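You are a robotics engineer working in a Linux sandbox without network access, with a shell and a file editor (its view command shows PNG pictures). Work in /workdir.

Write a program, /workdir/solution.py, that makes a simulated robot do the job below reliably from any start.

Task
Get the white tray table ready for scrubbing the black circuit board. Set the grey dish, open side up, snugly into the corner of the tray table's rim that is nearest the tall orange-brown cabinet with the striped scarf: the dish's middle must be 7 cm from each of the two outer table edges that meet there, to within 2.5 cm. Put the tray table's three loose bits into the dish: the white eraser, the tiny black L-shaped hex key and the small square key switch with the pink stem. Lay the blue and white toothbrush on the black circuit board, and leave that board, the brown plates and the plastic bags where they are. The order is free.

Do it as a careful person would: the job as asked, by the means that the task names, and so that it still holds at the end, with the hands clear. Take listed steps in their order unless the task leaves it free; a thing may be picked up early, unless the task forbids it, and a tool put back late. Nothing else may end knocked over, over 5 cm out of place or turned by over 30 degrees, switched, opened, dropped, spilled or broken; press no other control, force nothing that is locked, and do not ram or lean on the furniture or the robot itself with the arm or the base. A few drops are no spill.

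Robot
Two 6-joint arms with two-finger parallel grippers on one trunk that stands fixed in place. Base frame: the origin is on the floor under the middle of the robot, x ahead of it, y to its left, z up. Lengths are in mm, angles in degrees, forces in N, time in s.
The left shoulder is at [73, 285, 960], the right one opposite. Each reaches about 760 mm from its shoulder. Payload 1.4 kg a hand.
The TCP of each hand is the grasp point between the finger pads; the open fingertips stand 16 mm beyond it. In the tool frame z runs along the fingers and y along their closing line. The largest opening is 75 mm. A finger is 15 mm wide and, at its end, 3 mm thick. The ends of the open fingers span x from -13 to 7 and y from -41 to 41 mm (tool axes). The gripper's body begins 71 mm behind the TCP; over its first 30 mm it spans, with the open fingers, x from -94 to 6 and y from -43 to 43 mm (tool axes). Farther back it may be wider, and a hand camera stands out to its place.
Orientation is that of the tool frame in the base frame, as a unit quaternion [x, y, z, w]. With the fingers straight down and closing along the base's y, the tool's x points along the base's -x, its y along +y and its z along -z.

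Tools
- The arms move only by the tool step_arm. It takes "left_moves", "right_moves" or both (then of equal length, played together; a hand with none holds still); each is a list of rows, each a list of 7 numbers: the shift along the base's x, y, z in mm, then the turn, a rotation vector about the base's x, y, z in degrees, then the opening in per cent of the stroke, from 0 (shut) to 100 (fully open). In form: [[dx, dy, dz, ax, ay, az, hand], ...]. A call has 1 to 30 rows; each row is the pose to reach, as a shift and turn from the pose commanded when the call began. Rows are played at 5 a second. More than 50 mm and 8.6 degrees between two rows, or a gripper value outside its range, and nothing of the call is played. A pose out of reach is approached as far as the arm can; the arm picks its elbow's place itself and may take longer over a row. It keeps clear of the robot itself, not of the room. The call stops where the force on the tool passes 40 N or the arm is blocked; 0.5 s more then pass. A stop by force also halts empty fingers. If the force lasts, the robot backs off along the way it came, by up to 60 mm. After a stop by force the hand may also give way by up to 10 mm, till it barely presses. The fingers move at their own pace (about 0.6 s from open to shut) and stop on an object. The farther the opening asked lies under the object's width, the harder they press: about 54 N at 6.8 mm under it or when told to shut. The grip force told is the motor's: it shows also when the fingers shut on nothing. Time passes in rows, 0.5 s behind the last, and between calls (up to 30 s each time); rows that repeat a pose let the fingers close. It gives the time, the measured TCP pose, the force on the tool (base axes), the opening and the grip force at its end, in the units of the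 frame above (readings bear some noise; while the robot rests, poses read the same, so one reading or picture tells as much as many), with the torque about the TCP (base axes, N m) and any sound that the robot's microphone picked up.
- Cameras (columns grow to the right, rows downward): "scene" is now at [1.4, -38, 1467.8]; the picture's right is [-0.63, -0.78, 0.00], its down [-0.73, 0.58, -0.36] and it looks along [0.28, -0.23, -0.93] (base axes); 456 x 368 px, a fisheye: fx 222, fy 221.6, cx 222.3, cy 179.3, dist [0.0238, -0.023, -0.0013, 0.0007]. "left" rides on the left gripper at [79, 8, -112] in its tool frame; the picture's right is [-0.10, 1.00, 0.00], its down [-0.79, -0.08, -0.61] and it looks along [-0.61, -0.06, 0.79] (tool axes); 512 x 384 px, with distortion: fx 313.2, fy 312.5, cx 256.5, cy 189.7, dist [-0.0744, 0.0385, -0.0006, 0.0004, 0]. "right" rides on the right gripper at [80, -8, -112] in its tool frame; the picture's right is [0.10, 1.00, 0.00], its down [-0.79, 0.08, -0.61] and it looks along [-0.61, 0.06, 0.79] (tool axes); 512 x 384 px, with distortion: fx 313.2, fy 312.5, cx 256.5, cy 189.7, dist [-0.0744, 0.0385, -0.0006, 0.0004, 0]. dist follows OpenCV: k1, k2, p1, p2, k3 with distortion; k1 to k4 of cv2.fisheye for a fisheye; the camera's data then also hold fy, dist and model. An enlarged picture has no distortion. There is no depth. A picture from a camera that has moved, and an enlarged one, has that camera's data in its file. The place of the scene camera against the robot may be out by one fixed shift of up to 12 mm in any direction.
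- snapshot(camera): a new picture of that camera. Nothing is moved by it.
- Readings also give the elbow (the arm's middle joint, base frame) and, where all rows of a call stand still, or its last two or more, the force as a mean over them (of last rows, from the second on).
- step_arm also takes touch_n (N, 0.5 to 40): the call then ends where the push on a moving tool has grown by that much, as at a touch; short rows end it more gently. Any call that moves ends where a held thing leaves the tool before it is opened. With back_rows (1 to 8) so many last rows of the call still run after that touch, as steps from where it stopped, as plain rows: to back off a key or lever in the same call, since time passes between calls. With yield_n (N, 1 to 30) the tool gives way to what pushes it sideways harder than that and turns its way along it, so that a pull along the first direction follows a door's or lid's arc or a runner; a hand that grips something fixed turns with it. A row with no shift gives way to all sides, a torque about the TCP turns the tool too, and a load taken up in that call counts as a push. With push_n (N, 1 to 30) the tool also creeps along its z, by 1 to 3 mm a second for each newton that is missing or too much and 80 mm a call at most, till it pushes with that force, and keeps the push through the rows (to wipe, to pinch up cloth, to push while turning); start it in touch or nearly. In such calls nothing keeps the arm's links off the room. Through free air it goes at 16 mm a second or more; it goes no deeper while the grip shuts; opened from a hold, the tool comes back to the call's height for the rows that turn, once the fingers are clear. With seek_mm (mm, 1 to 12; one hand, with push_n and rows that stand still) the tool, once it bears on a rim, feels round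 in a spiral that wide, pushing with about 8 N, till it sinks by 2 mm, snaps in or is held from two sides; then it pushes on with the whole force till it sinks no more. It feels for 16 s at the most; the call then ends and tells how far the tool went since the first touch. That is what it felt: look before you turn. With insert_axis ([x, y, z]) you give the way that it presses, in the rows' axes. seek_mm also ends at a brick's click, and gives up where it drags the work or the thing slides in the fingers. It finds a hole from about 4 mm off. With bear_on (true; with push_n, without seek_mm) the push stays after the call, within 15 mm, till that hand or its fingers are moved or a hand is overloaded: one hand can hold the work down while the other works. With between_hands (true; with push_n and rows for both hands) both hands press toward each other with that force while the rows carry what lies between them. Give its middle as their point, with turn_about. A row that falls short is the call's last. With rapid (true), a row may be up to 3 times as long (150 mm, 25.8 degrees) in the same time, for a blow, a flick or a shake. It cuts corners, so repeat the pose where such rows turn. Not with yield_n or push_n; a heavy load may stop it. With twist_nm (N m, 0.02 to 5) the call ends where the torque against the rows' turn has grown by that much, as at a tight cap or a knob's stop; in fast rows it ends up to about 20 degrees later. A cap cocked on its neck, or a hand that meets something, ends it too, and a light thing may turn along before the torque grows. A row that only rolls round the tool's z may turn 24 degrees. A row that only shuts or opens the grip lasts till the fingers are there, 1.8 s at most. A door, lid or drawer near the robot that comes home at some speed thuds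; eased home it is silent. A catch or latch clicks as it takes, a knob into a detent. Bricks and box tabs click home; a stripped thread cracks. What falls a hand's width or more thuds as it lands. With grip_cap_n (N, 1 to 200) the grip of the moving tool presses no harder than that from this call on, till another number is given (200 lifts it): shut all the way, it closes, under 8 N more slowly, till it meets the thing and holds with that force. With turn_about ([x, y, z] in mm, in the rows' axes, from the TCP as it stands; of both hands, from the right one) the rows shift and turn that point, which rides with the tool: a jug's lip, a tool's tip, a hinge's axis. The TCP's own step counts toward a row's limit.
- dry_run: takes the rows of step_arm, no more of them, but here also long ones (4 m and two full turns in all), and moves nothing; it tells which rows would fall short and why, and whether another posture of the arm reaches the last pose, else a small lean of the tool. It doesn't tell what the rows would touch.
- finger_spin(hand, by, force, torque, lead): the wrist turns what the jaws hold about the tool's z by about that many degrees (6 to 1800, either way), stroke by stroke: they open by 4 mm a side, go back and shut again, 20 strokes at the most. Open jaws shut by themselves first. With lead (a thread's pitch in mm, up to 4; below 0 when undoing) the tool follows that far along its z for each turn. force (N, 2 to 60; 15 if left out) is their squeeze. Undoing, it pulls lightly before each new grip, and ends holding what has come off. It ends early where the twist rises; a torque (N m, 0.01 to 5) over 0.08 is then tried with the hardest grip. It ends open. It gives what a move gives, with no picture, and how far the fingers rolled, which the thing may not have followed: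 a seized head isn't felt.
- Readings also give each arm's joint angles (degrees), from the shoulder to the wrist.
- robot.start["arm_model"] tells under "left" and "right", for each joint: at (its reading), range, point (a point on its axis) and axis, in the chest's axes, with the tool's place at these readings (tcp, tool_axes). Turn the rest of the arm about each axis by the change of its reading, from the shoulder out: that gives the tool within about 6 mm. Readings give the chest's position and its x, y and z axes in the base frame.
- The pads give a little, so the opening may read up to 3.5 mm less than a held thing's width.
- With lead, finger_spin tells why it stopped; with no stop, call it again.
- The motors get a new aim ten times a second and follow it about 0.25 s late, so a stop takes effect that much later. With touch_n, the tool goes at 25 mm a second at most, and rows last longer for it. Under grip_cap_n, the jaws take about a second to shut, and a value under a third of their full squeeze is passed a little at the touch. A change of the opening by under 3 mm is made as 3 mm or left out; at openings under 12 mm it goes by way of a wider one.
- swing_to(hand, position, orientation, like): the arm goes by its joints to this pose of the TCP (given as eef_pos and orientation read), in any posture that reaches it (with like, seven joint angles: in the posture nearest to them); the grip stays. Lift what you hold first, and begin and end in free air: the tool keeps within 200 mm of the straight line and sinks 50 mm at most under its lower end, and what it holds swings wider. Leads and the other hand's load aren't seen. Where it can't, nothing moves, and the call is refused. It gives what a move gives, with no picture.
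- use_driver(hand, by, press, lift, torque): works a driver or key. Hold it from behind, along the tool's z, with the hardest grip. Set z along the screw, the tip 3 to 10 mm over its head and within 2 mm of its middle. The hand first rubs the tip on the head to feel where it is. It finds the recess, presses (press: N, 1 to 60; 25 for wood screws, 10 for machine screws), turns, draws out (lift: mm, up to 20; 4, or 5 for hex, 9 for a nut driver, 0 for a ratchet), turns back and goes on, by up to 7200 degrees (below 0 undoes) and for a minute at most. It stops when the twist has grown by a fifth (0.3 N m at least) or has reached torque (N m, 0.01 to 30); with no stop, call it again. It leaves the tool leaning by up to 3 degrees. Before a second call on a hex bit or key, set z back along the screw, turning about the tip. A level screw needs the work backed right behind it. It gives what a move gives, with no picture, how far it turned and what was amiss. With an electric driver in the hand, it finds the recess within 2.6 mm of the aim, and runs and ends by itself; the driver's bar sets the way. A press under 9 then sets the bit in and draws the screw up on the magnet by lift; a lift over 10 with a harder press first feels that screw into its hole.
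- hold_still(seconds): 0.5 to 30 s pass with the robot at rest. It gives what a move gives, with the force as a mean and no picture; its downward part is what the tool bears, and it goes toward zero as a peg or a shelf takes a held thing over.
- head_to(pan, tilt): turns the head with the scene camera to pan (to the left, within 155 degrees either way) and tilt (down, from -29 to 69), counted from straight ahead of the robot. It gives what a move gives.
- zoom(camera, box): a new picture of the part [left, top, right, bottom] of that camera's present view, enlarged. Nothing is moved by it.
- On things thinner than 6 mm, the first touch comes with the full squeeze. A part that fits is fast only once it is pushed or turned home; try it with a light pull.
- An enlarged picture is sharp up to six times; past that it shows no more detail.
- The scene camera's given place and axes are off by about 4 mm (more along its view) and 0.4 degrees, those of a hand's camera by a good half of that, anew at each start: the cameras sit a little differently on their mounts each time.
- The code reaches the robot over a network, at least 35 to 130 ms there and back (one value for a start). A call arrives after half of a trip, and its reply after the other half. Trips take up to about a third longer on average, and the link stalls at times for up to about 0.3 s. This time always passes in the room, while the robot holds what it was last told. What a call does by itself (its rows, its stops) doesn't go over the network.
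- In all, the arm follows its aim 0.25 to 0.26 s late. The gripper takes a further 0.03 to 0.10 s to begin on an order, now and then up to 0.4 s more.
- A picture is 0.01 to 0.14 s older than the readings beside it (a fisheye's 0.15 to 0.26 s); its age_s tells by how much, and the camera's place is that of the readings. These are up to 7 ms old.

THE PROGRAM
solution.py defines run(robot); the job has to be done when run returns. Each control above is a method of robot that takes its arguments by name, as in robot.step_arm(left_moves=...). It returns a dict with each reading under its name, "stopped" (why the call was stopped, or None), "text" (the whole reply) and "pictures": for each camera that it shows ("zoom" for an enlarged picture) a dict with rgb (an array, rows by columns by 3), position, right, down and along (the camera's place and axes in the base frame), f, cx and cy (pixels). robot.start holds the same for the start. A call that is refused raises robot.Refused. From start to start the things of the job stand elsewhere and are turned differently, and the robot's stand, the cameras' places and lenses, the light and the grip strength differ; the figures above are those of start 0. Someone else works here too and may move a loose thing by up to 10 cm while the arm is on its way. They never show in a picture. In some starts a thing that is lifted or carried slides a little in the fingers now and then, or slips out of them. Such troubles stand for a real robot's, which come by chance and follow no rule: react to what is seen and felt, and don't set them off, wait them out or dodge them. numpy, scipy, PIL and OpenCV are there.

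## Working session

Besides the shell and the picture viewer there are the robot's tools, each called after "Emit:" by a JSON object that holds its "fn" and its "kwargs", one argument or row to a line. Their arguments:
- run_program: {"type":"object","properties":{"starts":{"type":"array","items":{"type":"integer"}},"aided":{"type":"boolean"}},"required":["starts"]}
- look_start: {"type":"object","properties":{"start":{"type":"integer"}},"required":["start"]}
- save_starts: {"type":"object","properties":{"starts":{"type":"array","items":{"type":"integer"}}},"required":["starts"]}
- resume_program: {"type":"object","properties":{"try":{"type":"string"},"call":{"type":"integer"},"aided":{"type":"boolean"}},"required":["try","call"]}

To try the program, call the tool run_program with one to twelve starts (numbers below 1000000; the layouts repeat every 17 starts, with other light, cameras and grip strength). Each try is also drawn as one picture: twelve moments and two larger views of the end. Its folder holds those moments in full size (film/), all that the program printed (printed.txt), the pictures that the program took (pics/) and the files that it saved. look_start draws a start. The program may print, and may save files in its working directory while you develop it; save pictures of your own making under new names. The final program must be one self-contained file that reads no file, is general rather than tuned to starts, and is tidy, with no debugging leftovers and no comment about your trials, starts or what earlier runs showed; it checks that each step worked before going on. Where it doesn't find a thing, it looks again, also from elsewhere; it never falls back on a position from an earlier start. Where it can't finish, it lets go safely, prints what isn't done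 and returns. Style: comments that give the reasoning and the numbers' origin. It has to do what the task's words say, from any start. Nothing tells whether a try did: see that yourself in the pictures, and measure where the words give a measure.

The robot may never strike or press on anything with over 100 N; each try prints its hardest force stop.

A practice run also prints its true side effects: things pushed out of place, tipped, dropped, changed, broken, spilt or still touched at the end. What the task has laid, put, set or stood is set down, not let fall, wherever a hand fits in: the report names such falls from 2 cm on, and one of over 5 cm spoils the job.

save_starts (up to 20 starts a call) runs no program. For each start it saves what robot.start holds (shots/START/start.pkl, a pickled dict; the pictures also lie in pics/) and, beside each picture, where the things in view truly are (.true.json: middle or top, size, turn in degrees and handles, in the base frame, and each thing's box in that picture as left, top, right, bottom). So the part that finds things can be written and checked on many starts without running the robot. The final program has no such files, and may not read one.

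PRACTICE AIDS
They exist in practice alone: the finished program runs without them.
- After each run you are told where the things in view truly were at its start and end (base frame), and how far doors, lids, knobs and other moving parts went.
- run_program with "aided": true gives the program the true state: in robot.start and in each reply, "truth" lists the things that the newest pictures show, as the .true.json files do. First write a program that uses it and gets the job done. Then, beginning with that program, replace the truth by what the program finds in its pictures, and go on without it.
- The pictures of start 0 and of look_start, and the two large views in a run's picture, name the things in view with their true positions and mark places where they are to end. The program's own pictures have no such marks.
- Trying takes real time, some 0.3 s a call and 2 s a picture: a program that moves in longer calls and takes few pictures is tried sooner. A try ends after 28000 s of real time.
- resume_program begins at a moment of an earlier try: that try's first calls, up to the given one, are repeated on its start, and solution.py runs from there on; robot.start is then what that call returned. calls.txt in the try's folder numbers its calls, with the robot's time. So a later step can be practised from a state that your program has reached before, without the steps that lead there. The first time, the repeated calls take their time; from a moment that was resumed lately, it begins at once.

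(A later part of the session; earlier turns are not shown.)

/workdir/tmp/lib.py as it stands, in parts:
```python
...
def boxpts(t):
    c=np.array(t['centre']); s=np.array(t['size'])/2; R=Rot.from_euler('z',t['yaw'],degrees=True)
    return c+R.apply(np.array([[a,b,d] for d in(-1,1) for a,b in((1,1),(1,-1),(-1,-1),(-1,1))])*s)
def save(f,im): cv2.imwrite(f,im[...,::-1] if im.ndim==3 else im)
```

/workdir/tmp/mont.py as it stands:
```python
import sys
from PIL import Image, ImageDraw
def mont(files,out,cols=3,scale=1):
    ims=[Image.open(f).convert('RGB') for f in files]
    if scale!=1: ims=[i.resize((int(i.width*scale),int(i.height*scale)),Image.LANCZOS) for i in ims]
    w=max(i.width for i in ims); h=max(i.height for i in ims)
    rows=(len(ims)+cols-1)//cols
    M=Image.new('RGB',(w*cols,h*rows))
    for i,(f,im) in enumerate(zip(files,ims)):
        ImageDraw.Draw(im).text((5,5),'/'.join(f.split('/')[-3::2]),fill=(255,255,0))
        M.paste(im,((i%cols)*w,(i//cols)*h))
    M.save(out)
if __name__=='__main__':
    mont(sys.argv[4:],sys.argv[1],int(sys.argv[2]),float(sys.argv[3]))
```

Emit:
{"fn": "run_program", "kwargs": {
  "starts": [0,2,4,8],
  "aided": true
}}

```text
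start 0: the program crashed; ended at 72 s after 80 calls; force stops 0; side effects: none; picture: runs/003_start0/film.png
truly, at the start (base frame, mm): grey test dish middle [521.0, -278.0, 749.0], turned 7.0 degrees; white tray table top [550.0, -150.0, 740.0], turned 180.0 degrees; white eraser middle [360.0, -161.0, 746.0], turned 71.0 degrees; test dish top [521.0, -278.0, 744.0], turned 7.0 degrees; small hex key middle [446.0, -179.0, 742.0], turned 40.0 degrees; pink stem key switch middle [540.0, -160.0, 747.0], turned -22.0 degrees; flux brush middle [440.0, -120.0, 748.0], turned 180.0 degrees; black circuit board middle [468.0, -37.0, 747.0], turned 180.0 degrees; brown stepped plate middle [466.0, -36.0, 744.0], turned 180.0 degrees; brown stepped plate middle [466.0, -36.0, 741.0], turned 180.0 degrees; kitchen scale middle [330.0, 230.0, 749.0], turned 180.0 degrees; flat pin box middle [368.0, -406.0, 703.0], turned 160.0 degrees; striped scarf middle [121.0, -456.0, 776.0]; small white carton middle [472.0, -406.0, 711.0], turned -178.0 degrees; audio jack middle [607.0, 7.0, 743.0], turned 173.0 degrees; narrow red and cream diode strip middle [605.0, -34.0, 742.0], turned 93.0 degrees
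truly, at the end (base frame, mm): grey test dish middle [521.0, -278.0, 749.0], turned 7.0 degrees; white tray table top [550.0, -150.0, 740.0], turned 180.0 degrees; white eraser middle [360.0, -161.0, 746.0], turned 71.0 degrees; test dish top [521.0, -278.0, 744.0], turned 7.0 degrees; small hex key middle [446.0, -179.0, 742.0], turned 40.0 degrees; flux brush middle [440.0, -120.0, 748.0], turned 180.0 degrees; black circuit board middle [468.0, -37.0, 747.0], turned 180.0 degrees; flat pin box middle [368.0, -406.0, 703.0], turned 160.0 degrees; small white carton middle [472.0, -406.0, 711.0], turned -178.0 degrees; kitchen scale middle [330.0, 230.0, 749.0], turned 180.0 degrees; striped scarf middle [121.0, -456.0, 776.0]; coiled black cable middle [540.0, -416.0, 701.0]; black shawl middle [165.0, -488.0, 671.0]; sponge middle [275.0, 450.0, 756.0]; brown stepped plate middle [466.0, -36.0, 744.0], turned 180.0 degrees; brown stepped plate middle [466.0, -36.0, 741.0], turned 180.0 degrees
0, -0.1]
[ 340. -200.  830.] None [340.4, -201.5, 828.3] [16.9, 23.9, 0.0, 111.8, 44.8, 90.0, 16.8] [3.5, -0.7, -0.9]
[ 400. -200.  830.] None [399.5, -197.5, 831.5] [14.9, 33.6, 0.0, 95.4, 50.3, 90.0, 15.1] [-3.7, -0.3, 0.5]
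[ 460. -200.  830.] None [459.6, -197.6, 832.4] [13.0, 46.0, 0.0, 73.9, 59.4, 90.0, 13.1] [-6.9, -0.5, 0.9]
[ 460. -200.  830.] None [459.0, -201.8, 826.5] [13.7, 33.9, 0.0, 95.4, 36.8, 93.2, 13.3] [4.6, 0.4, -0.7]
[ 540. -200.  830.] None [539.7, -196.3, 832.4] [12.4, 45.1, 0.0, 75.6, 39.2, 93.6, 11.7] [-5.8, -0.9, -0.1]
[ 540. -200.  800.] None [542.3, -196.0, 806.9] [12.4, 47.6, 0.0, 77.2, 34.9, 93.6, 11.6] [0.1, 0.7, 2.1]
[470. -60. 820.] None [467.0, -61.6, 811.6] [31.2, 44.9, 0.0, 80.4, 38.4, 99.7, 29.3] [0.4, -1.3, -2.5]
[ 400. -200.  830.] None [401.5, -200.6, 827.1] [14.6, 34.9, 0.0, 94.5, 50.7, 90.4, 14.6] [3.8, 1.2, -0.2]
[ 360 -260  800] None [358.9, -260.6, 798.1] [6.7, 28.9, 0.0, 112.2, 39.5, 90.4, 6.8] [4.0, 1.5, -1.5]
[ 434. -179.  792.] None [434.4, -181.6, 795.3] [15.9, 44.7, 0.0, 85.2, 49.3, 90.3, 15.7] [-4.3, -3.0, -0.1]
[ 440. -189.  792.] None [438.5, -192.0, 787.4] [20.1, 45.1, 0.0, 86.8, 48.7, 90.2, -39.3] [3.7, 0.8, -0.8]
[ 528. -160.  794.] None [527.1, -157.3, 797.9] [16.9, 52.7, 0.0, 69.1, 43.9, 93.9, 15.8] [-5.5, -1.0, 0.5]
[ 348. -161.  796.] None [347.0, -162.5, 792.7] [22.6, 32.0, 0.0, 108.6, 40.3, 90.2, 22.7] [3.7, 0.9, -0.8]
[ 330 -310  800] None [329.7, -310.8, 798.4] [-1.7, 23.5, 0.0, 120.8, 36.5, 90.4, -1.6] [2.3, 0.1, -1.1]
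[ 330 -310  800] None [328.6, -309.2, 797.8] [-11.1, 16.6, 0.0, 131.0, 33.1, 90.2, 78.5] [2.6, -0.6, -1.7]
Traceback (most recent call last):
  File "solution.py", line 45, in run
    go(p,ori(yaw,0)); keep('hand',robot.snapshot(camera='right')); keep('hzoom',robot.zoom(camera='right',box=[128,20,384,212]))
    ~~^^^^^^^^^^^^^^
  File "solution.py", line 22, in go
    rr=rows('right',p,R,op); r=robot.step_arm(right_moves=rr+[rr[-1]]*2); state['last']=r
                               ~~~~~~~~~~~~~~^^^^^^^^^^^^^^^^^^^^^^^^^^^
Refused: the rows must be a list of 1 to 30 entries

start 2: the program ran to its end; ended at 53 s after 58 calls; force stops 0; side effects: none; picture: runs/003_start2/film.png
truly, at the start (base frame, mm): grey test dish middle [573.0, -243.0, 749.0], turned -95.0 degrees; white tray table top [600.0, -150.0, 740.0], turned 180.0 degrees; white eraser middle [387.0, -167.0, 746.0], turned -99.0 degrees; test dish top [573.0, -243.0, 744.0], turned -95.0 degrees; small hex key middle [489.0, -178.0, 742.0], turned -148.0 degrees; pink stem key switch middle [437.0, -173.0, 747.0], turned 158.0 degrees; flux brush middle [490.0, -120.0, 748.0], turned 180.0 degrees; black circuit board middle [518.0, -37.0, 747.0], turned 180.0 degrees; kitchen scale middle [380.0, 230.0, 749.0], turned 180.0 degrees; brown stepped plate middle [516.0, -36.0, 744.0], turned 180.0 degrees; brown stepped plate middle [516.0, -36.0, 741.0], turned 180.0 degrees; striped scarf middle [171.0, -456.0, 776.0]; flat pin box middle [418.0, -406.0, 703.0], turned 160.0 degrees; small white carton middle [522.0, -406.0, 711.0], turned -178.0 degrees; black probe middle [576.0, 243.0, 745.0], turned -90.0 degrees; black shawl middle [215.0, -488.0, 671.0]
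truly, at the end (base frame, mm): grey test dish middle [558.0, -217.0, 749.0], turned -95.0 degrees; white tray table top [600.0, -150.0, 740.0], turned 180.0 degrees; white eraser middle [387.0, -167.0, 746.0], turned -99.0 degrees; test dish top [558.0, -217.0, 744.0], turned -95.0 degrees; small hex key middle [489.0, -178.0, 742.0], turned -148.0 degrees; pink stem key switch middle [437.0, -173.0, 747.0], turned 158.0 degrees; flux brush middle [490.0, -120.0, 748.0], turned 180.0 degrees; black circuit board middle [518.0, -37.0, 747.0], turned 180.0 degrees; brown stepped plate middle [516.0, -36.0, 744.0], turned 180.0 degrees; brown stepped plate middle [516.0, -36.0, 741.0], turned 180.0 degrees; kitchen scale middle [380.0, 230.0, 749.0], turned 180.0 degrees; flat pin box middle [418.0, -406.0, 703.0], turned 160.0 degrees; small white carton middle [522.0, -406.0, 711.0], turned -178.0 degrees; wide pink and cream diode strip middle [699.0, -169.0, 742.0], turned 146.0 degrees; labelled clear parts bag middle [705.0, -162.0, 743.0]; marked grey pouch middle [706.0, -145.0, 745.0], turned 167.0 degrees
.6, 21.5] [-4.2, -2.7, -0.1]
[ 450. -200.  900.] None [448.5, -198.4, 902.2] [13.1, 40.1, 0.0, 68.0, 71.3, 89.7, 13.3] [-6.6, -0.6, -1.2]
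[ 450. -200.  900.] None [450.5, -201.1, 895.8] [17.1, 40.9, 0.0, 68.2, 71.5, 89.9, -27.4] [-0.5, -1.7, -0.6]
[ 450. -200.  900.] None [450.0, -200.8, 895.4] [20.1, 34.7, 0.0, 78.5, 67.6, 90.0, -69.3] [4.0, 1.5, 0.9]
[ 450. -200.  830.] None [451.8, -200.6, 834.4] [20.1, 37.5, 0.0, 88.3, 53.5, 89.9, -69.5] [0.5, 0.7, 1.2]
[ 450. -200.  830.] None [450.3, -198.3, 832.2] [17.5, 43.2, 0.0, 78.9, 57.6, 89.9, -28.0] [-0.5, -0.3, 0.1]
[ 450. -200.  830.] None [451.2, -199.0, 832.5] [13.1, 44.4, 0.0, 76.8, 58.4, 89.9, 12.3] [-2.7, -0.6, 0.6]
[ 450. -200.  830.] None [447.8, -199.4, 825.5] [9.4, 41.1, 0.0, 84.4, 55.1, 89.9, 53.8] [6.1, 1.1, -1.5]
[ 450. -200.  830.] None [449.0, -199.1, 825.5] [8.2, 36.2, 0.0, 92.7, 51.7, 89.9, 87.6] [4.3, 2.2, -0.3]
[ 450. -200.  830.] None [450.3, -200.7, 833.0] [12.8, 43.8, 0.0, 77.7, 57.9, 90.0, 13.5] [-2.1, -2.1, 1.2]
[ 450. -200.  800.] None [452.8, -200.8, 806.4] [12.7, 46.1, 0.0, 79.9, 52.9, 90.0, 13.3] [-0.1, 0.7, 1.6]
[ 450. -200.  830.] None [445.2, -202.1, 821.8] [12.8, 45.1, 0.0, 78.4, 57.6, 90.0, 13.3] [0.2, -0.3, -1.4]
[ 450. -120.  830.] None [451.3, -119.7, 833.7] [22.5, 50.0, 0.0, 66.5, 62.8, 89.9, 22.3] [-6.5, -2.8, 0.5]
[ 450. -200.  830.] None [450.4, -198.8, 827.0] [13.1, 45.6, 0.0, 76.1, 58.9, 90.0, 13.3] [5.9, 1.4, -0.6]
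[ 450. -280.  830.] None [449.7, -278.3, 826.4] [2.9, 43.2, 0.0, 80.7, 57.0, 90.1, 3.1] [5.1, 0.4, 0.8]
[ 450. -200.  830.] None [449.9, -200.5, 833.3] [12.9, 43.6, 0.0, 78.0, 57.7, 90.0, 12.6] [-5.7, -1.5, 0.6]
[ 390. -200.  830.] None [389.9, -203.1, 827.1] [14.5, 32.8, 0.0, 97.9, 49.7, 89.9, 14.4] [3.8, 0.1, -0.6]
[ 450. -200.  830.] None [448.6, -198.9, 832.3] [13.1, 43.7, 0.0, 78.1, 57.8, 90.0, 13.2] [-6.0, -1.0, -0.8]
[ 510. -200.  830.] None [510.6, -198.5, 833.7] [11.6, 60.8, 0.0, 46.2, 72.3, 90.0, 11.7] [-7.0, -1.5, -0.5]
[ 510. -200.  830.] None [508.4, -201.3, 824.0] [12.2, 44.3, 0.0, 78.1, 43.6, 92.6, 11.9] [5.4, 0.5, -0.8]
[ 590. -200.  830.] None [588.6, -196.8, 835.3] [11.2, 58.6, 0.0, 50.1, 51.2, 93.3, 10.7] [-12.6, -2.6, -0.7]
[ 590. -200.  800.] None [592.2, -196.8, 808.6] [11.2, 60.6, 0.0, 52.4, 46.7, 93.3, 10.6] [-0.4, 1.0, 1.3]
[520. -60. 820.] None [515.0, -61.4, 808.9] [28.3, 55.7, 0.0, 61.1, 46.9, 98.7, 26.6] [2.1, 1.3, -1.6]
[ 450. -200.  830.] None [450.3, -201.4, 824.5] [12.9, 45.3, 0.0, 77.3, 57.6, 90.2, 12.9] [5.1, 1.3, -0.1]

start 4: the program ran to its end; ended at 53 s after 58 calls; force stops 0; side effects: none; picture: runs/003_start4/film.png
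truly, at the start (base frame, mm): grey test dish middle [515.0, -301.0, 749.0], turned -3.0 degrees; white tray table top [600.0, -200.0, 740.0], turned 180.0 degrees; white eraser middle [452.0, -220.0, 746.0], turned 82.0 degrees; test dish top [515.0, -301.0, 744.0], turned -3.0 degrees; pink stem key switch middle [621.0, -298.0, 747.0], turned -136.0 degrees; flux brush middle [490.0, -170.0, 748.0], turned 180.0 degrees; black circuit board middle [518.0, -87.0, 747.0], turned 180.0 degrees; flat pin box middle [418.0, -456.0, 703.0], turned 160.0 degrees; striped scarf middle [171.0, -506.0, 776.0]; kitchen scale middle [380.0, 180.0, 749.0], turned 180.0 degrees; small white carton middle [522.0, -456.0, 711.0], turned -178.0 degrees; brown stepped plate middle [516.0, -86.0, 744.0], turned 180.0 degrees; brown stepped plate middle [516.0, -86.0, 741.0], turned 180.0 degrees; black shawl middle [215.0, -538.0, 671.0]; coiled black cable middle [590.0, -466.0, 701.0]; card coaster middle [661.0, -452.0, 701.0], turned -155.0 degrees
truly, at the end (base frame, mm): grey test dish middle [515.0, -301.0, 749.0], turned -3.0 degrees; white tray table top [600.0, -200.0, 740.0], turned 180.0 degrees; white eraser middle [452.0, -220.0, 746.0], turned 82.0 degrees; test dish top [515.0, -301.0, 744.0], turned -3.0 degrees; small hex key middle [588.0, -210.0, 742.0], turned 58.0 degrees; pink stem key switch middle [621.0, -298.0, 747.0], turned -136.0 degrees; flux brush middle [490.0, -170.0, 748.0], turned 180.0 degrees; black circuit board middle [518.0, -87.0, 747.0], turned 180.0 degrees; brown stepped plate middle [516.0, -86.0, 744.0], turned 180.0 degrees; brown stepped plate middle [516.0, -86.0, 741.0], turned 180.0 degrees; kitchen scale middle [380.0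, 180.0, 749.0], turned 180.0 degrees; flat pin box middle [418.0, -456.0, 703.0], turned 160.0 degrees; small white carton middle [522.0, -456.0, 711.0], turned -178.0 degrees; sponge middle [325.0, 400.0, 756.0]; wide pink and cream diode strip middle [699.0, -219.0, 742.0], turned 146.0 degrees; labelled clear parts bag middle [705.0, -212.0, 743.0]
14.8, 26.8, 0.0, 89.4, 64.0, 89.5, 14.7] [-3.2, -1.4, -0.3]
[ 450. -250.  900.] None [449.3, -247.6, 901.3] [6.8, 38.4, 0.0, 71.0, 70.3, 89.7, 7.0] [-5.7, 0.0, -0.9]
[ 450. -250.  900.] None [450.2, -250.5, 895.6] [10.8, 38.0, 0.0, 73.2, 69.7, 89.9, -33.9] [4.8, 1.0, -0.4]
[ 450. -250.  900.] None [450.8, -251.3, 896.7] [13.3, 31.2, 0.0, 83.7, 65.6, 89.9, -76.1] [4.5, 0.7, 0.3]
[ 450. -250.  830.] None [453.0, -249.5, 834.8] [13.4, 34.9, 0.0, 92.6, 51.9, 89.9, -76.0] [0.1, 0.0, 0.9]
[ 450. -250.  830.] None [448.5, -249.2, 832.0] [11.0, 40.2, 0.0, 84.3, 55.2, 89.9, -34.4] [-3.9, -1.3, 0.6]
[ 450. -250.  830.] None [450.5, -248.8, 832.2] [6.8, 42.4, 0.0, 80.4, 57.0, 90.0, 6.2] [1.5, 0.9, 0.5]
[ 450. -250.  830.] None [448.8, -248.1, 826.5] [2.9, 40.0, 0.0, 86.1, 54.5, 90.0, 47.3] [2.2, 1.1, -0.9]
[ 450. -250.  830.] None [447.8, -248.7, 825.9] [1.2, 35.1, 0.0, 94.5, 51.1, 90.1, 80.6] [1.1, 0.4, -1.1]
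[ 450. -250.  830.] None [450.3, -251.4, 831.8] [6.3, 42.4, 0.0, 80.5, 56.9, 90.0, 6.9] [-2.5, -0.2, 0.0]
[ 450. -250.  800.] None [452.4, -250.6, 805.4] [6.4, 44.6, 0.0, 82.9, 51.9, 90.0, 6.9] [0.2, 0.4, 1.1]
[ 450. -250.  830.] None [446.7, -251.2, 822.6] [6.4, 43.5, 0.0, 81.1, 56.4, 90.0, 6.9] [-0.4, -0.7, -2.5]
[ 450. -170.  830.] None [450.2, -170.5, 830.5] [16.5, 45.9, 0.0, 74.7, 58.9, 89.8, 16.3] [-4.1, -1.4, 0.4]
[ 450. -250.  830.] None [449.7, -250.3, 824.9] [6.5, 43.7, 0.0, 80.2, 56.8, 90.0, 6.8] [4.7, 0.5, -0.5]
[ 450. -330.  830.] None [448.7, -331.1, 825.2] [-4.1, 43.0, 0.0, 81.2, 56.4, 90.2, -3.7] [4.3, -1.2, -1.1]
[ 450. -250.  830.] None [448.0, -251.1, 826.1] [6.5, 43.0, 0.0, 80.9, 56.6, 90.0, 6.2] [-2.6, 0.1, -1.0]
[ 390. -250.  830.] None [393.1, -252.0, 828.6] [7.2, 31.5, 0.0, 99.8, 49.1, 90.0, 7.1] [4.6, 0.8, -0.8]
[ 450. -250.  830.] None [450.0, -248.4, 834.8] [6.8, 41.9, 0.0, 80.6, 57.0, 90.0, 6.9] [-5.6, -0.1, 0.2]
[ 510. -250.  830.] None [515.4, -247.2, 839.8] [6.0, 58.3, 0.0, 49.4, 70.9, 90.0, 6.2] [1.0, 0.1, 1.2]
[ 510. -250.  830.] None [510.4, -250.8, 826.5] [6.2, 42.5, 0.0, 80.8, 42.4, 91.5, 6.0] [6.2, 0.9, -1.3]
[ 590. -250.  830.] None [591.3, -245.8, 836.0] [5.9, 56.8, 0.0, 53.3, 49.6, 91.8, 5.8] [-1.8, 0.7, 0.3]
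[ 590. -250.  800.] None [591.9, -245.8, 808.3] [5.9, 58.3, 0.0, 56.9, 44.4, 91.8, 5.8] [-0.2, 0.9, 2.2]
[ 520. -110.  820.] None [520.9, -108.4, 814.5] [23.2, 49.7, 0.0, 71.2, 40.8, 97.3, 21.4] [5.2, 1.7, -1.0]
[ 450. -250.  830.] None [451.8, -250.5, 827.3] [6.5, 43.6, 0.0, 79.5, 57.2, 90.1, 6.5] [4.6, -0.1, -1.8]

start 8: the program ran to its end; ended at 57 s after 58 calls; force stops 0; side effects: none; picture: runs/003_start8/film.png
truly, at the start (base frame, mm): grey test dish middle [510.0, -270.0, 749.0], turned -180.0 degrees; white tray table top [550.0, -150.0, 740.0], turned -180.0 degrees; white eraser middle [368.0, -184.0, 746.0], turned 11.0 degrees; test dish top [510.0, -270.0, 744.0], turned -180.0 degrees; small hex key middle [560.0, -179.0, 742.0], turned 43.0 degrees; pink stem key switch middle [491.0, -149.0, 747.0], turned -92.0 degrees; flux brush middle [404.0, -114.0, 748.0], turned -4.0 degrees; black circuit board middle [468.0, -36.0, 747.0], turned 180.0 degrees; brown stepped plate middle [466.0, -36.0, 744.0], turned 180.0 degrees; brown stepped plate middle [466.0, -36.0, 741.0], turned 180.0 degrees; flat pin box middle [368.0, -406.0, 703.0], turned 160.0 degrees; striped scarf middle [121.0, -456.0, 776.0]; kitchen scale middle [330.0, 230.0, 749.0], turned 180.0 degrees; small white carton middle [472.0, -406.0, 711.0], turned -178.0 degrees; narrow red and cream diode strip middle [605.0, -34.0, 742.0], turned 93.0 degrees; audio jack middle [607.0, 7.0, 743.0], turned 173.0 degrees
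truly, at the end (base frame, mm): grey test dish middle [510.0, -270.0, 749.0], turned -180.0 degrees; white tray table top [550.0, -150.0, 740.0], turned -180.0 degrees; white eraser middle [368.0, -184.0, 746.0], turned 11.0 degrees; test dish top [510.0, -270.0, 744.0], turned -180.0 degrees; small hex key middle [560.0, -179.0, 742.0], turned 43.0 degrees; pink stem key switch middle [491.0, -149.0, 747.0], turned -92.0 degrees; flux brush middle [404.0, -114.0, 748.0], turned -4.0 degrees; black circuit board middle [468.0, -36.0, 747.0], turned 180.0 degrees; brown stepped plate middle [466.0, -36.0, 744.0], turned 180.0 degrees; brown stepped plate middle [466.0, -36.0, 741.0], turned 180.0 degrees; kitchen scale middle [330.0, 230.0, 749.0], turned 180.0 degrees; flat pin box middle [368.0, -406.0, 703.0], turned 160.0 degrees; small white carton middle [472.0, -406.0, 711.0], turned -178.0 degrees; wide pink and cream diode strip middle [649.0, -169.0, 742.0], turned 146.0 degrees; labelled clear parts bag middle [655.0, -162.0, 743.0]; marked grey pouch middle [656.0, -145.0, 745.0], turned 167.0 degrees
 24.5] [-3.7, -3.1, -0.4]
[ 400. -200.  900.] None [400.7, -198.4, 901.5] [14.7, 29.2, 0.0, 85.7, 64.7, 89.8, 15.0] [-4.6, -1.1, -1.1]
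[ 400. -200.  900.] None [400.6, -200.6, 896.7] [19.2, 29.4, 0.0, 86.5, 64.6, 89.9, -25.1] [3.9, 0.4, -0.1]
[ 400. -200.  900.] None [400.1, -201.7, 896.8] [22.6, 24.1, 0.0, 94.3, 62.3, 89.8, -67.1] [6.9, 2.2, 0.6]
[ 400. -200.  830.] None [402.8, -199.3, 834.8] [22.8, 28.3, 0.0, 103.1, 47.8, 89.8, -67.0] [-1.1, 0.0, 1.2]
[ 400. -200.  830.] None [399.1, -199.3, 832.4] [19.6, 33.0, 0.0, 96.2, 50.5, 89.9, -26.2] [-4.3, -1.4, 0.7]
[ 400. -200.  830.] None [400.8, -199.0, 831.4] [14.7, 34.1, 0.0, 94.6, 50.9, 90.0, 14.3] [0.8, 1.3, 0.5]
[ 400. -200.  830.] None [398.9, -199.1, 826.4] [10.8, 31.5, 0.0, 100.4, 48.9, 90.1, 54.9] [3.9, 1.2, -0.8]
[ 400. -200.  830.] None [398.2, -199.3, 826.3] [9.5, 26.3, 0.0, 108.5, 45.7, 90.0, 89.0] [0.6, -0.4, -0.5]
[ 400. -200.  830.] None [399.8, -201.6, 832.1] [14.3, 33.7, 0.0, 95.2, 50.8, 89.9, 14.7] [-2.0, -0.2, 1.0]
[ 400. -200.  800.] None [402.2, -200.4, 804.5] [14.4, 36.5, 0.0, 97.4, 45.2, 89.9, 14.8] [0.4, 0.1, 1.1]
[ 400. -200.  830.] None [396.5, -202.2, 823.6] [14.3, 34.9, 0.0, 95.5, 50.5, 89.9, 14.7] [-0.1, 1.0, -1.7]
[ 400. -120.  830.] None [399.5, -121.0, 831.6] [24.9, 39.0, 0.0, 86.4, 54.0, 89.7, 24.7] [-4.1, -2.7, -0.9]
[ 400. -200.  830.] None [398.9, -198.8, 825.9] [14.8, 35.0, 0.0, 94.8, 50.7, 89.9, 14.9] [5.2, 1.3, -1.2]
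[ 400. -280.  830.] None [397.8, -280.4, 824.4] [3.0, 32.6, 0.0, 99.2, 48.9, 90.2, 3.1] [4.4, 0.4, -1.3]
[ 400. -200.  830.] None [399.8, -201.0, 830.6] [14.5, 33.6, 0.0, 95.6, 50.2, 89.9, 14.2] [-6.9, -2.4, 0.6]
[ 340. -200.  830.] None [341.1, -200.8, 826.6] [16.9, 24.2, 0.0, 111.8, 44.4, 89.9, 16.7] [4.1, 0.0, -1.0]
[ 400. -200.  830.] None [399.8, -199.7, 831.8] [14.6, 33.5, 0.0, 95.5, 50.3, 89.9, 14.7] [-4.3, -1.6, 0.9]
[ 460. -200.  830.] None [460.3, -199.6, 833.5] [12.7, 45.8, 0.0, 73.9, 59.4, 90.0, 12.8] [-5.9, -1.0, -0.2]
[ 460. -200.  830.] None [459.9, -201.1, 826.4] [13.8, 34.1, 0.0, 95.2, 36.8, 93.1, 13.2] [4.5, 0.8, -0.4]
[ 540. -200.  830.] None [539.7, -197.3, 833.6] [12.3, 45.2, 0.0, 75.1, 39.8, 93.5, 11.5] [-5.9, -1.2, -0.3]
[ 540. -200.  800.] None [541.1, -197.1, 806.2] [12.4, 47.4, 0.0, 77.7, 34.6, 93.8, 11.6] [-2.3, -0.8, 1.9]
[470. -60. 820.] None [465.9, -61.5, 813.3] [31.2, 44.8, 0.0, 80.1, 39.1, 99.7, 29.4] [2.6, 0.5, -1.3]
[ 400. -200.  830.] None [398.2, -200.1, 827.4] [14.8, 34.5, 0.0, 95.2, 50.7, 90.4, 15.1] [4.2, 1.0, -1.4]
```

```bash
cd /workdir; ls runs; cat runs/*3_start0/printed.txt
```

```text
002_start0
003_start0
003_start2
003_start4
003_start8
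[ 300. -200.  950.] None [296.6, -201.0, 950.0] [19.3, 6.3, 0.0, 104.8, 69.3, 89.8, 19.5] [-3.2, -1.6, -1.3]
[ 340. -150.  900.] None [337.5, -150.8, 901.3] [24.8, 20.3, 0.0, 98.7, 61.2, 89.8, 24.9] [-3.9, -2.3, -1.5]
[ 400. -200.  900.] None [399.2, -197.5, 901.2] [14.9, 28.9, 0.0, 86.1, 64.6, 89.9, 15.2] [-5.6, -1.9, -0.2]
[ 400. -200.  900.] None [400.7, -200.7, 897.5] [19.3, 29.3, 0.0, 86.5, 64.6, 90.0, -25.0] [2.5, 0.5, 0.6]
[ 400. -200.  900.] None [400.0, -200.8, 896.7] [22.8, 24.4, 0.0, 94.0, 62.4, 90.1, -66.3] [3.9, 1.4, 0.1]
[ 400. -200.  830.] None [402.3, -199.9, 833.7] [22.8, 28.5, 0.0, 103.1, 47.8, 90.1, -66.8] [0.6, -0.2, 1.0]
[ 400. -200.  830.] None [398.8, -198.7, 831.5] [19.8, 33.1, 0.0, 96.3, 50.3, 90.0, -25.7] [-2.6, 0.0, -0.4]
[ 400. -200.  830.] None [401.5, -198.9, 831.7] [14.8, 34.3, 0.0, 94.3, 51.2, 90.0, 14.1] [0.0, 1.3, 1.0]
[ 400. -200.  830.] None [399.6, -199.0, 826.8] [10.7, 31.6, 0.0, 100.1, 49.1, 90.0, 54.9] [3.9, 1.8, -1.2]
[ 400. -200.  830.] None [399.2, -198.8, 827.1] [9.5, 26.6, 0.0, 107.9, 46.3, 90.0, 88.9] [3.7, 1.0, -0.4]
[ 400. -200.  830.] None [400.0, -201.3, 832.0] [14.3, 33.9, 0.0, 94.9, 51.1, 90.0, 14.8] [-4.1, -1.3, 0.6]
[ 400. -200.  800.] None [402.9, -200.7, 804.5] [14.3, 37.0, 0.0, 96.6, 46.0, 90.0, 14.8] [1.0, -1.2, 1.6]
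[ 400. -200.  830.] None [397.3, -202.1, 823.4] [14.3, 35.4, 0.0, 94.9, 51.0, 90.0, 14.7] [0.1, -1.6, -2.3]
[ 400. -120.  830.] None [400.5, -121.3, 831.6] [24.9, 39.4, 0.0, 85.6, 54.6, 89.9, 24.7] [-3.8, -2.1, 1.0]
[ 400. -200.  830.] None [399.6, -199.3, 826.5] [14.7, 35.4, 0.0, 93.9, 51.6, 90.0, 14.8] [4.3, 1.2, -0.3]
[ 400. -280.  830.] None [398.2, -280.1, 825.8] [3.0, 32.7, 0.0, 98.6, 49.5, 90.1, 3.2] [4.4, 0.2, -1.0]
[ 400. -200.  830.] None [400.1, -200.4, 832.2] [14.5, 33.5, 0.0, 95.5, 50.4, 90.0, 14.4] [-3.7, -1.0, -0.1]
[ 340. -200.  830.] None [340.4, -201.5, 828.3] [16.9, 23.9, 0.0, 111.8, 44.8, 90.0, 16.8] [3.5, -0.7, -0.9]
[ 400. -200.  830.] None [399.5, -197.5, 831.5] [14.9, 33.6, 0.0, 95.4, 50.3, 90.0, 15.1] [-3.7, -0.3, 0.5]
[ 460. -200.  830.] None [459.6, -197.6, 832.4] [13.0, 46.0, 0.0, 73.9, 59.4, 90.0, 13.1] [-6.9, -0.5, 0.9]
[ 460. -200.  830.] None [459.0, -201.8, 826.5] [13.7, 33.9, 0.0, 95.4, 36.8, 93.2, 13.3] [4.6, 0.4, -0.7]
[ 540. -200.  830.] None [539.7, -196.3, 832.4] [12.4, 45.1, 0.0, 75.6, 39.2, 93.6, 11.7] [-5.8, -0.9, -0.1]
[ 540. -200.  800.] None [542.3, -196.0, 806.9] [12.4, 47.6, 0.0, 77.2, 34.9, 93.6, 11.6] [0.1, 0.7, 2.1]
[470. -60. 820.] None [467.0, -61.6, 811.6] [31.2, 44.9, 0.0, 80.4, 38.4, 99.7, 29.3] [0.4, -1.3, -2.5]
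[ 400. -200.  830.] None [401.5, -200.6, 827.1] [14.6, 34.9, 0.0, 94.5, 50.7, 90.4, 14.6] [3.8, 1.2, -0.2]
[ 360 -260  800] None [358.9, -260.6, 798.1] [6.7, 28.9, 0.0, 112.2, 39.5, 90.4, 6.8] [4.0, 1.5, -1.5]
[ 434. -179.  792.] None [434.4, -181.6, 795.3] [15.9, 44.7, 0.0, 85.2, 49.3, 90.3, 15.7] [-4.3, -3.0, -0.1]
[ 440. -189.  792.] None [438.5, -192.0, 787.4] [20.1, 45.1, 0.0, 86.8, 48.7, 90.2, -39.3] [3.7, 0.8, -0.8]
[ 528. -160.  794.] None [527.1, -157.3, 797.9] [16.9, 52.7, 0.0, 69.1, 43.9, 93.9, 15.8] [-5.5, -1.0, 0.5]
[ 348. -161.  796.] None [347.0, -162.5, 792.7] [22.6, 32.0, 0.0, 108.6, 40.3, 90.2, 22.7] [3.7, 0.9, -0.8]
[ 330 -310  800] None [329.7, -310.8, 798.4] [-1.7, 23.5, 0.0, 120.8, 36.5, 90.4, -1.6] [2.3, 0.1, -1.1]
[ 330 -310  800] None [328.6, -309.2, 797.8] [-11.1, 16.6, 0.0, 131.0, 33.1, 90.2, 78.5] [2.6, -0.6, -1.7]
Traceback (most recent call last):
  File "solution.py", line 45, in run
    go(p,ori(yaw,0)); keep('hand',robot.snapshot(camera='right')); keep('hzoom',robot.zoom(camera='right',box=[128,20,384,212]))
    ~~^^^^^^^^^^^^^^
  File "solution.py", line 22, in go
    rr=rows('right',p,R,op); r=robot.step_arm(right_moves=rr+[rr[-1]]*2); state['last']=r
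                               ~~~~~~~~~~~~~~^^^^^^^^^^^^^^^^^^^^^^^^^^^
Refused: the rows must be a list of 1 to 30 entries
```

```bash
cd /workdir; P=runs/003_start0/pics; ls $P/*zoom.png | tr '\n' ' '; python3 tmp/mont.py tmp/b.png 3 1 $(ls $P/*zoom.png | tail -8)
```

```text
runs/003_start0/pics/004_zoom.png runs/003_start0/pics/005_zoom.png runs/003_start0/pics/006_zoom.png runs/003_start0/pics/007_zoom.png runs/003_start0/pics/008_zoom.png runs/003_start0/pics/068_zoom.png runs/003_start0/pics/069_zoom.png runs/003_start0/pics/072_zoom.png runs/003_start0/pics/075_zoom.png runs/003_start0/pics/079_zoom.png runs/003_start0/pics/082_zoom.png runs/003_start0/pics/085_zoom.png runs/003_start0/pics/089_zoom.png 
```

View /workdir/tmp/b.png

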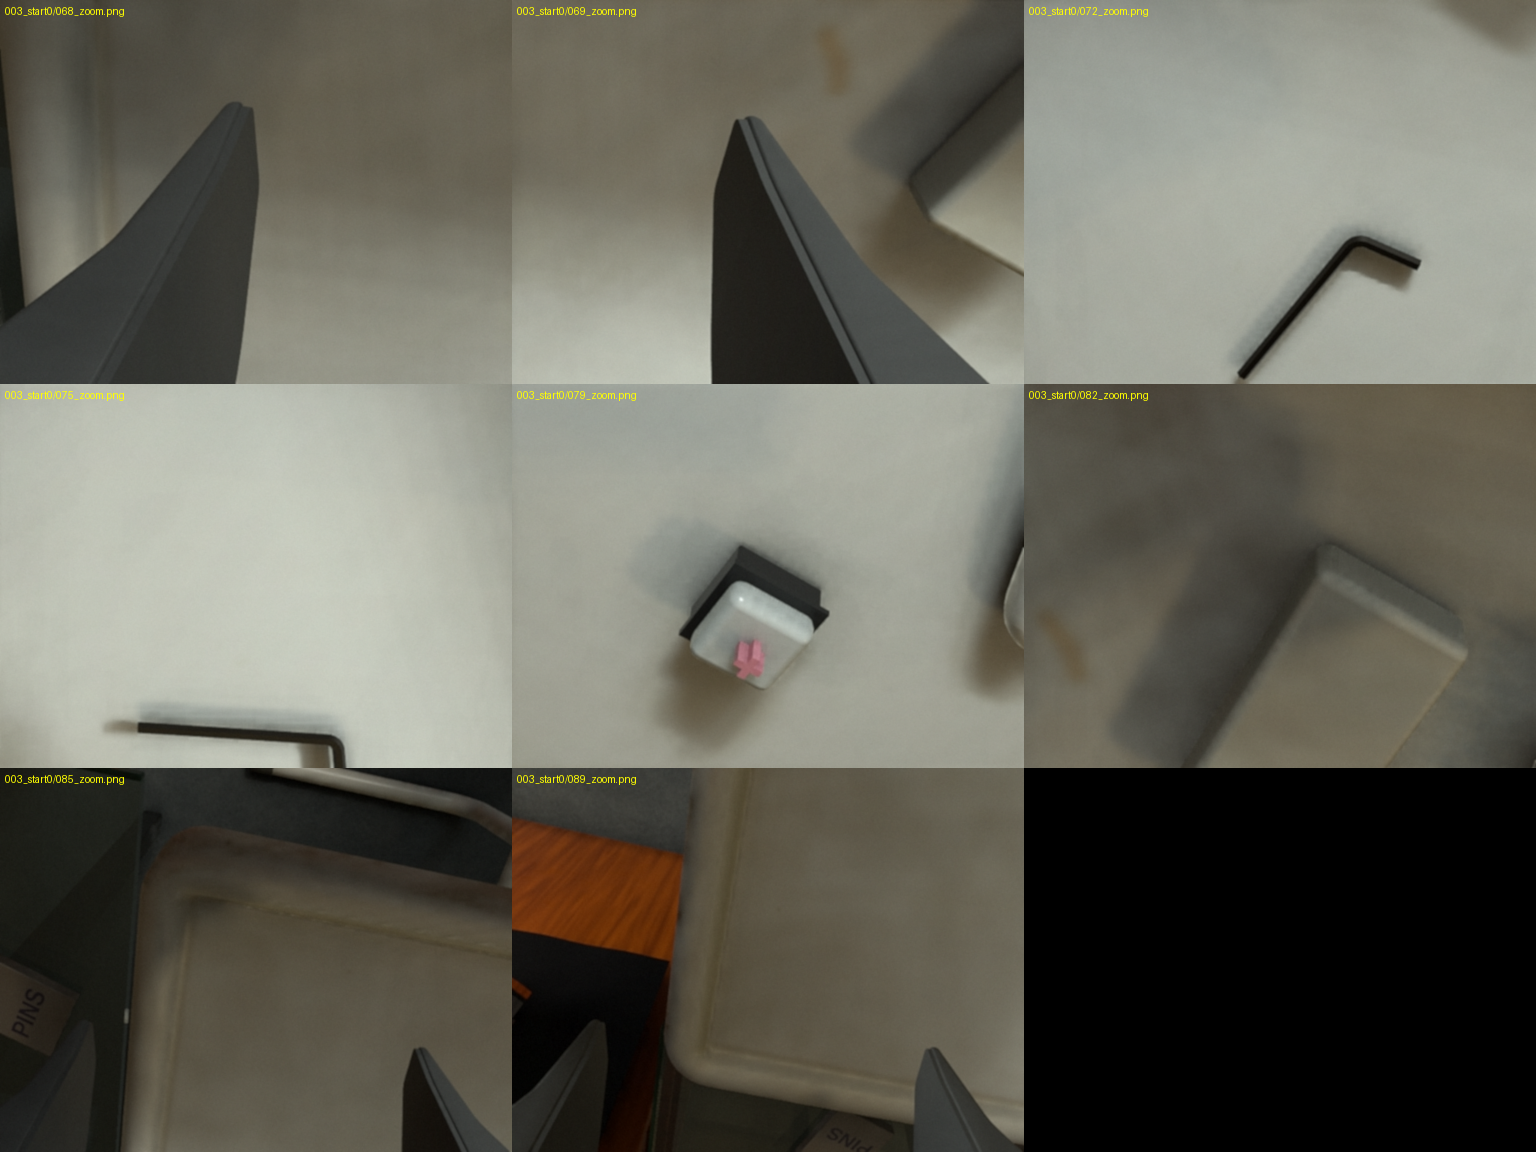

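```bash
cd /workdir; python3 - <<'E'
import sys; sys.path.insert(0,'tmp')
from lib import *
ims=[]
for s in (8,2):
    L=pickle.load(open(f'runs/003_start{s}/log.pkl','rb'))
    t=[e[1]['pictures']['zoom']['rgb'] for e in L if e[0]=='stile']
    ims.append(np.vstack([np.hstack(t[:2]),np.hstack(t[2:])]))
im=np.hstack(ims)
save('tmp/a.png',(255*(im/255.)**0.75).astype(np.uint8))
E
```

```text
(no output)
```

View /workdir/tmp/a.png

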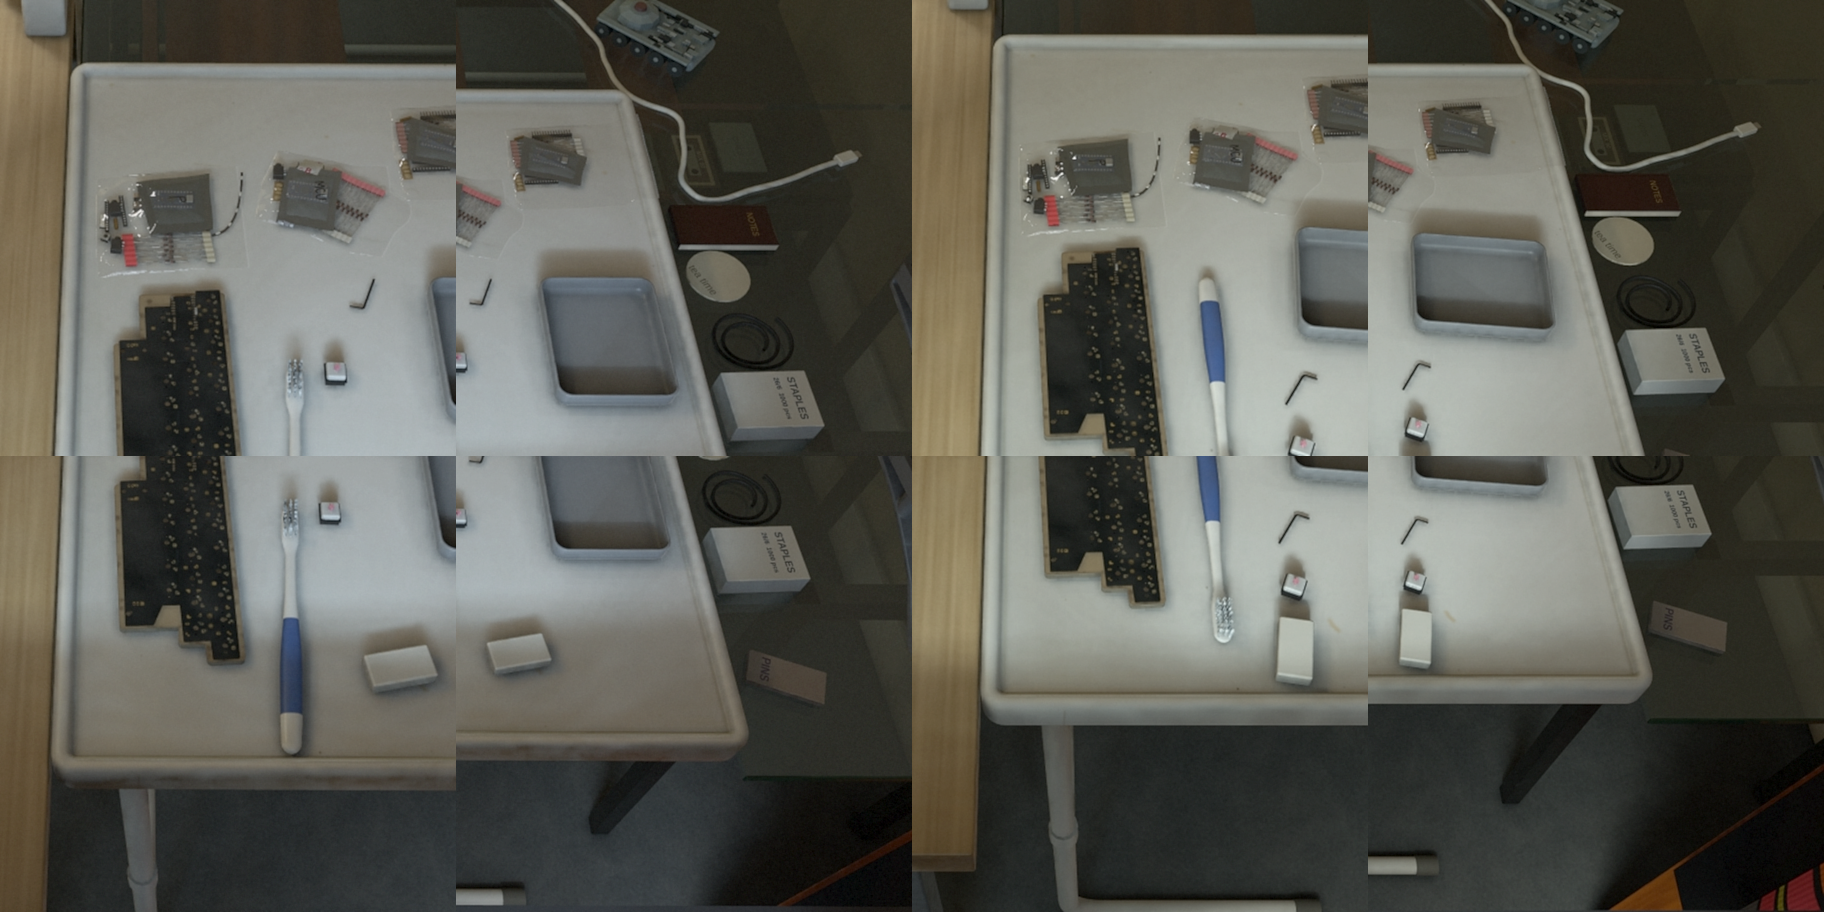

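```bash
cd /workdir; cat > tmp/v1.py <<'E'
import numpy as np, cv2, pickle
from scipy.spatial.transform import Rotation as Rot
from scipy.optimize import least_squares
from lib import save, boxpts
class View:
    def __init__(s,p,R=None,c=None):
        s.p=p; s.rgb=p['rgb'].astype(np.float32)
        s.R=Rot.from_matrix(np.stack([p['right'],p['down'],p['along']],1)).as_matrix() if R is None else R
        s.c=np.array(p['position'],float) if c is None else c
    def moved(s,d):
        v=View.__new__(View); v.p=s.p; v.rgb=s.rgb; v.R=Rot.from_rotvec(d[3:],degrees=True).as_matrix()@s.R; v.c=s.c+d[:3]; return v
    def project(s,P):
        p=s.p; q=(np.asarray(P,float)-s.c)@s.R
        z=np.maximum(q[...,2],1e-3); x=q[...,0]/z; y=q[...,1]/z
        d=p.get('dist')
        if d is not None:
            if p['model']=='fisheye':
                r=np.hypot(x,y); th=np.arctan(r); t2=th*th
                k=th*(1+d[0]*t2+d[1]*t2**2+d[2]*t2**3+d[3]*t2**4)/np.maximum(r,1e-9); x,y=x*k,y*k
            else:
                r2=np.minimum(x*x+y*y,1.5); k=1+d[0]*r2+d[1]*r2**2+d[4]*r2**3
                x,y=x*k+2*d[2]*x*y+d[3]*(r2+2*x*x), y*k+d[2]*(r2+2*y*y)+2*d[3]*x*y
        return np.stack([p['f']*x+p['cx'],p.get('fy',p['f'])*y+p['cy']],-1)
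    def sample(s,P,img=None):
        uv=s.project(P).astype(np.float32); img=s.rgb if img is None else img
        sh=uv.shape[:-1]; uv2=uv.reshape(-1,sh[-1],2)
        out=cv2.remap(img,uv2[...,0],uv2[...,1],cv2.INTER_LINEAR,borderMode=cv2.BORDER_REPLICATE)
        h,w=img.shape[:2]
        ok=(uv[...,0]>1)&(uv[...,0]<w-2)&(uv[...,1]>1)&(uv[...,1]<h-2)
        return out.reshape(sh+img.shape[2:]),ok
def grid(x0,x1,y0,y1,step,z=0):
    X,Y=np.meshgrid(np.arange(x0,x1,step),np.arange(y0,y1,step),indexing='ij')
    return np.stack([X,Y,np.full_like(X,z,dtype=float)],-1).astype(float)
L_,W_=520,400
def rim_points(c,h=10,r=6,b=-12,rb=2):
    # table frame: origin at near right corner; returns points, outward normals
    P=[];N=[]
    for a,d,n,ln in (((0,0),(0,1),(-1,0),W_),((L_,0),(0,1),(1,0),W_),((0,0),(1,0),(0,-1),L_),((0,W_),(1,0),(0,1),L_)):
        a=np.array([*a,0.]);d=np.array([*d,0.]);n=np.array([*n,0.])
        out=(c-a)@n>0
        o=a-n*(rb if out else r)+[0,0,(b+rb) if out else h-r]
        v=c-o; v-=d*(v@d); v/=np.linalg.norm(v); m=np.cross(d,v); m*=np.sign(m@n)
        t=np.arange(30,ln-29,6.)
        P.append(o+m*(rb if out else r)+t[:,None]*d); N.append(np.tile(m,(len(t),1)))
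    return np.vstack(P),np.vstack(N)
def fit_table(v,**kw):
    img=cv2.GaussianBlur(np.log(v.rgb[...,2]+12),(0,0),0.8)
    img=cv2.GaussianBlur(v.rgb[...,2],(0,0),0.8)
    v0=v; d=np.zeros(6)
    for reach in (20,6,3):
        P,N=rim_points(v.c,**kw)
        t=np.arange(-reach,reach+.01,.25)
        prof,ok=v.sample(P[:,None]+N[:,None]*t[:,None],img)
        g=(prof[:,:-4]-prof[:,4:])/(prof[:,:-4]+prof[:,4:]+20)**.5; k=g.argmax(1); off=t[2:-2][k]
        Q=P+N*off[:,None]; uv=v.project(Q); n2=v.project(Q+N)-uv; sc=np.linalg.norm(n2,axis=1); n2/=sc[:,None]
        good=ok.all(1)
        def res(d):
            w=v0.moved(d); return np.r_[(((w.project(P)-uv)*n2).sum(1)/sc)[good]/1.0, d[:3]/100,d[3:5]/.4,d[5]/10]
        o=least_squares(res,d,loss='cauchy',f_scale=max(.7,reach/8)); d=o.x; v=v0.moved(d)
    return v,d,res(d)[:-6]
def table_view(p,T):
    o=np.array(T['white tray table']['top'])-[260,200,0]
    v=View(p); v.c=v.c-o; return v,o
if __name__=='__main__':
  np.set_printoptions(precision=2,suppress=True,linewidth=150)
  ims=[]
  for s in (2,4,8):
    L=pickle.load(open(f'../runs/003_start{s}/log.pkl','rb'))
    T={t['name']:t for e in L[::-1] for t in e[1].get('truth',[])}
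    v,o=table_view([e for e in L if e[0]=='szoom'][0][1]['pictures']['zoom'],T)
    v,d,r=fit_table(v); print(s,d,np.median(abs(r)))
    G=grid(-20,400,-20,420,.67,8); im,_=v.sample(G); im=np.clip(im*1.4,0,255).astype(np.uint8)
    for n in ['black circuit board','brown stepped plate','flux brush','pink stem key switch','small hex key','white eraser','grey test dish']:
        b=boxpts(T[n])[4:]-o; b=v.c+(b-v.c)*((8-v.c[2])/(b[:,2]-v.c[2]))[:,None]
        cv2.polylines(im,[np.round((b[:,1::-1]+20)/.67).astype(int)],True,(255,0,0),1)
    ims.append(im[::-1,::-1])
  save('a.png',np.hstack(ims))
E
cd tmp; python3 v1.py
```

```text
2 [-2.95 10.42 16.22 -0.04  0.05 -0.02] 0.23179374710634318
4 [ 3.02 -3.35 15.11 -0.16 -0.    0.63] 0.4360521835725542
8 [-4.86 -0.6   7.53 -0.03  0.14  0.21] 0.4151219679194117
```

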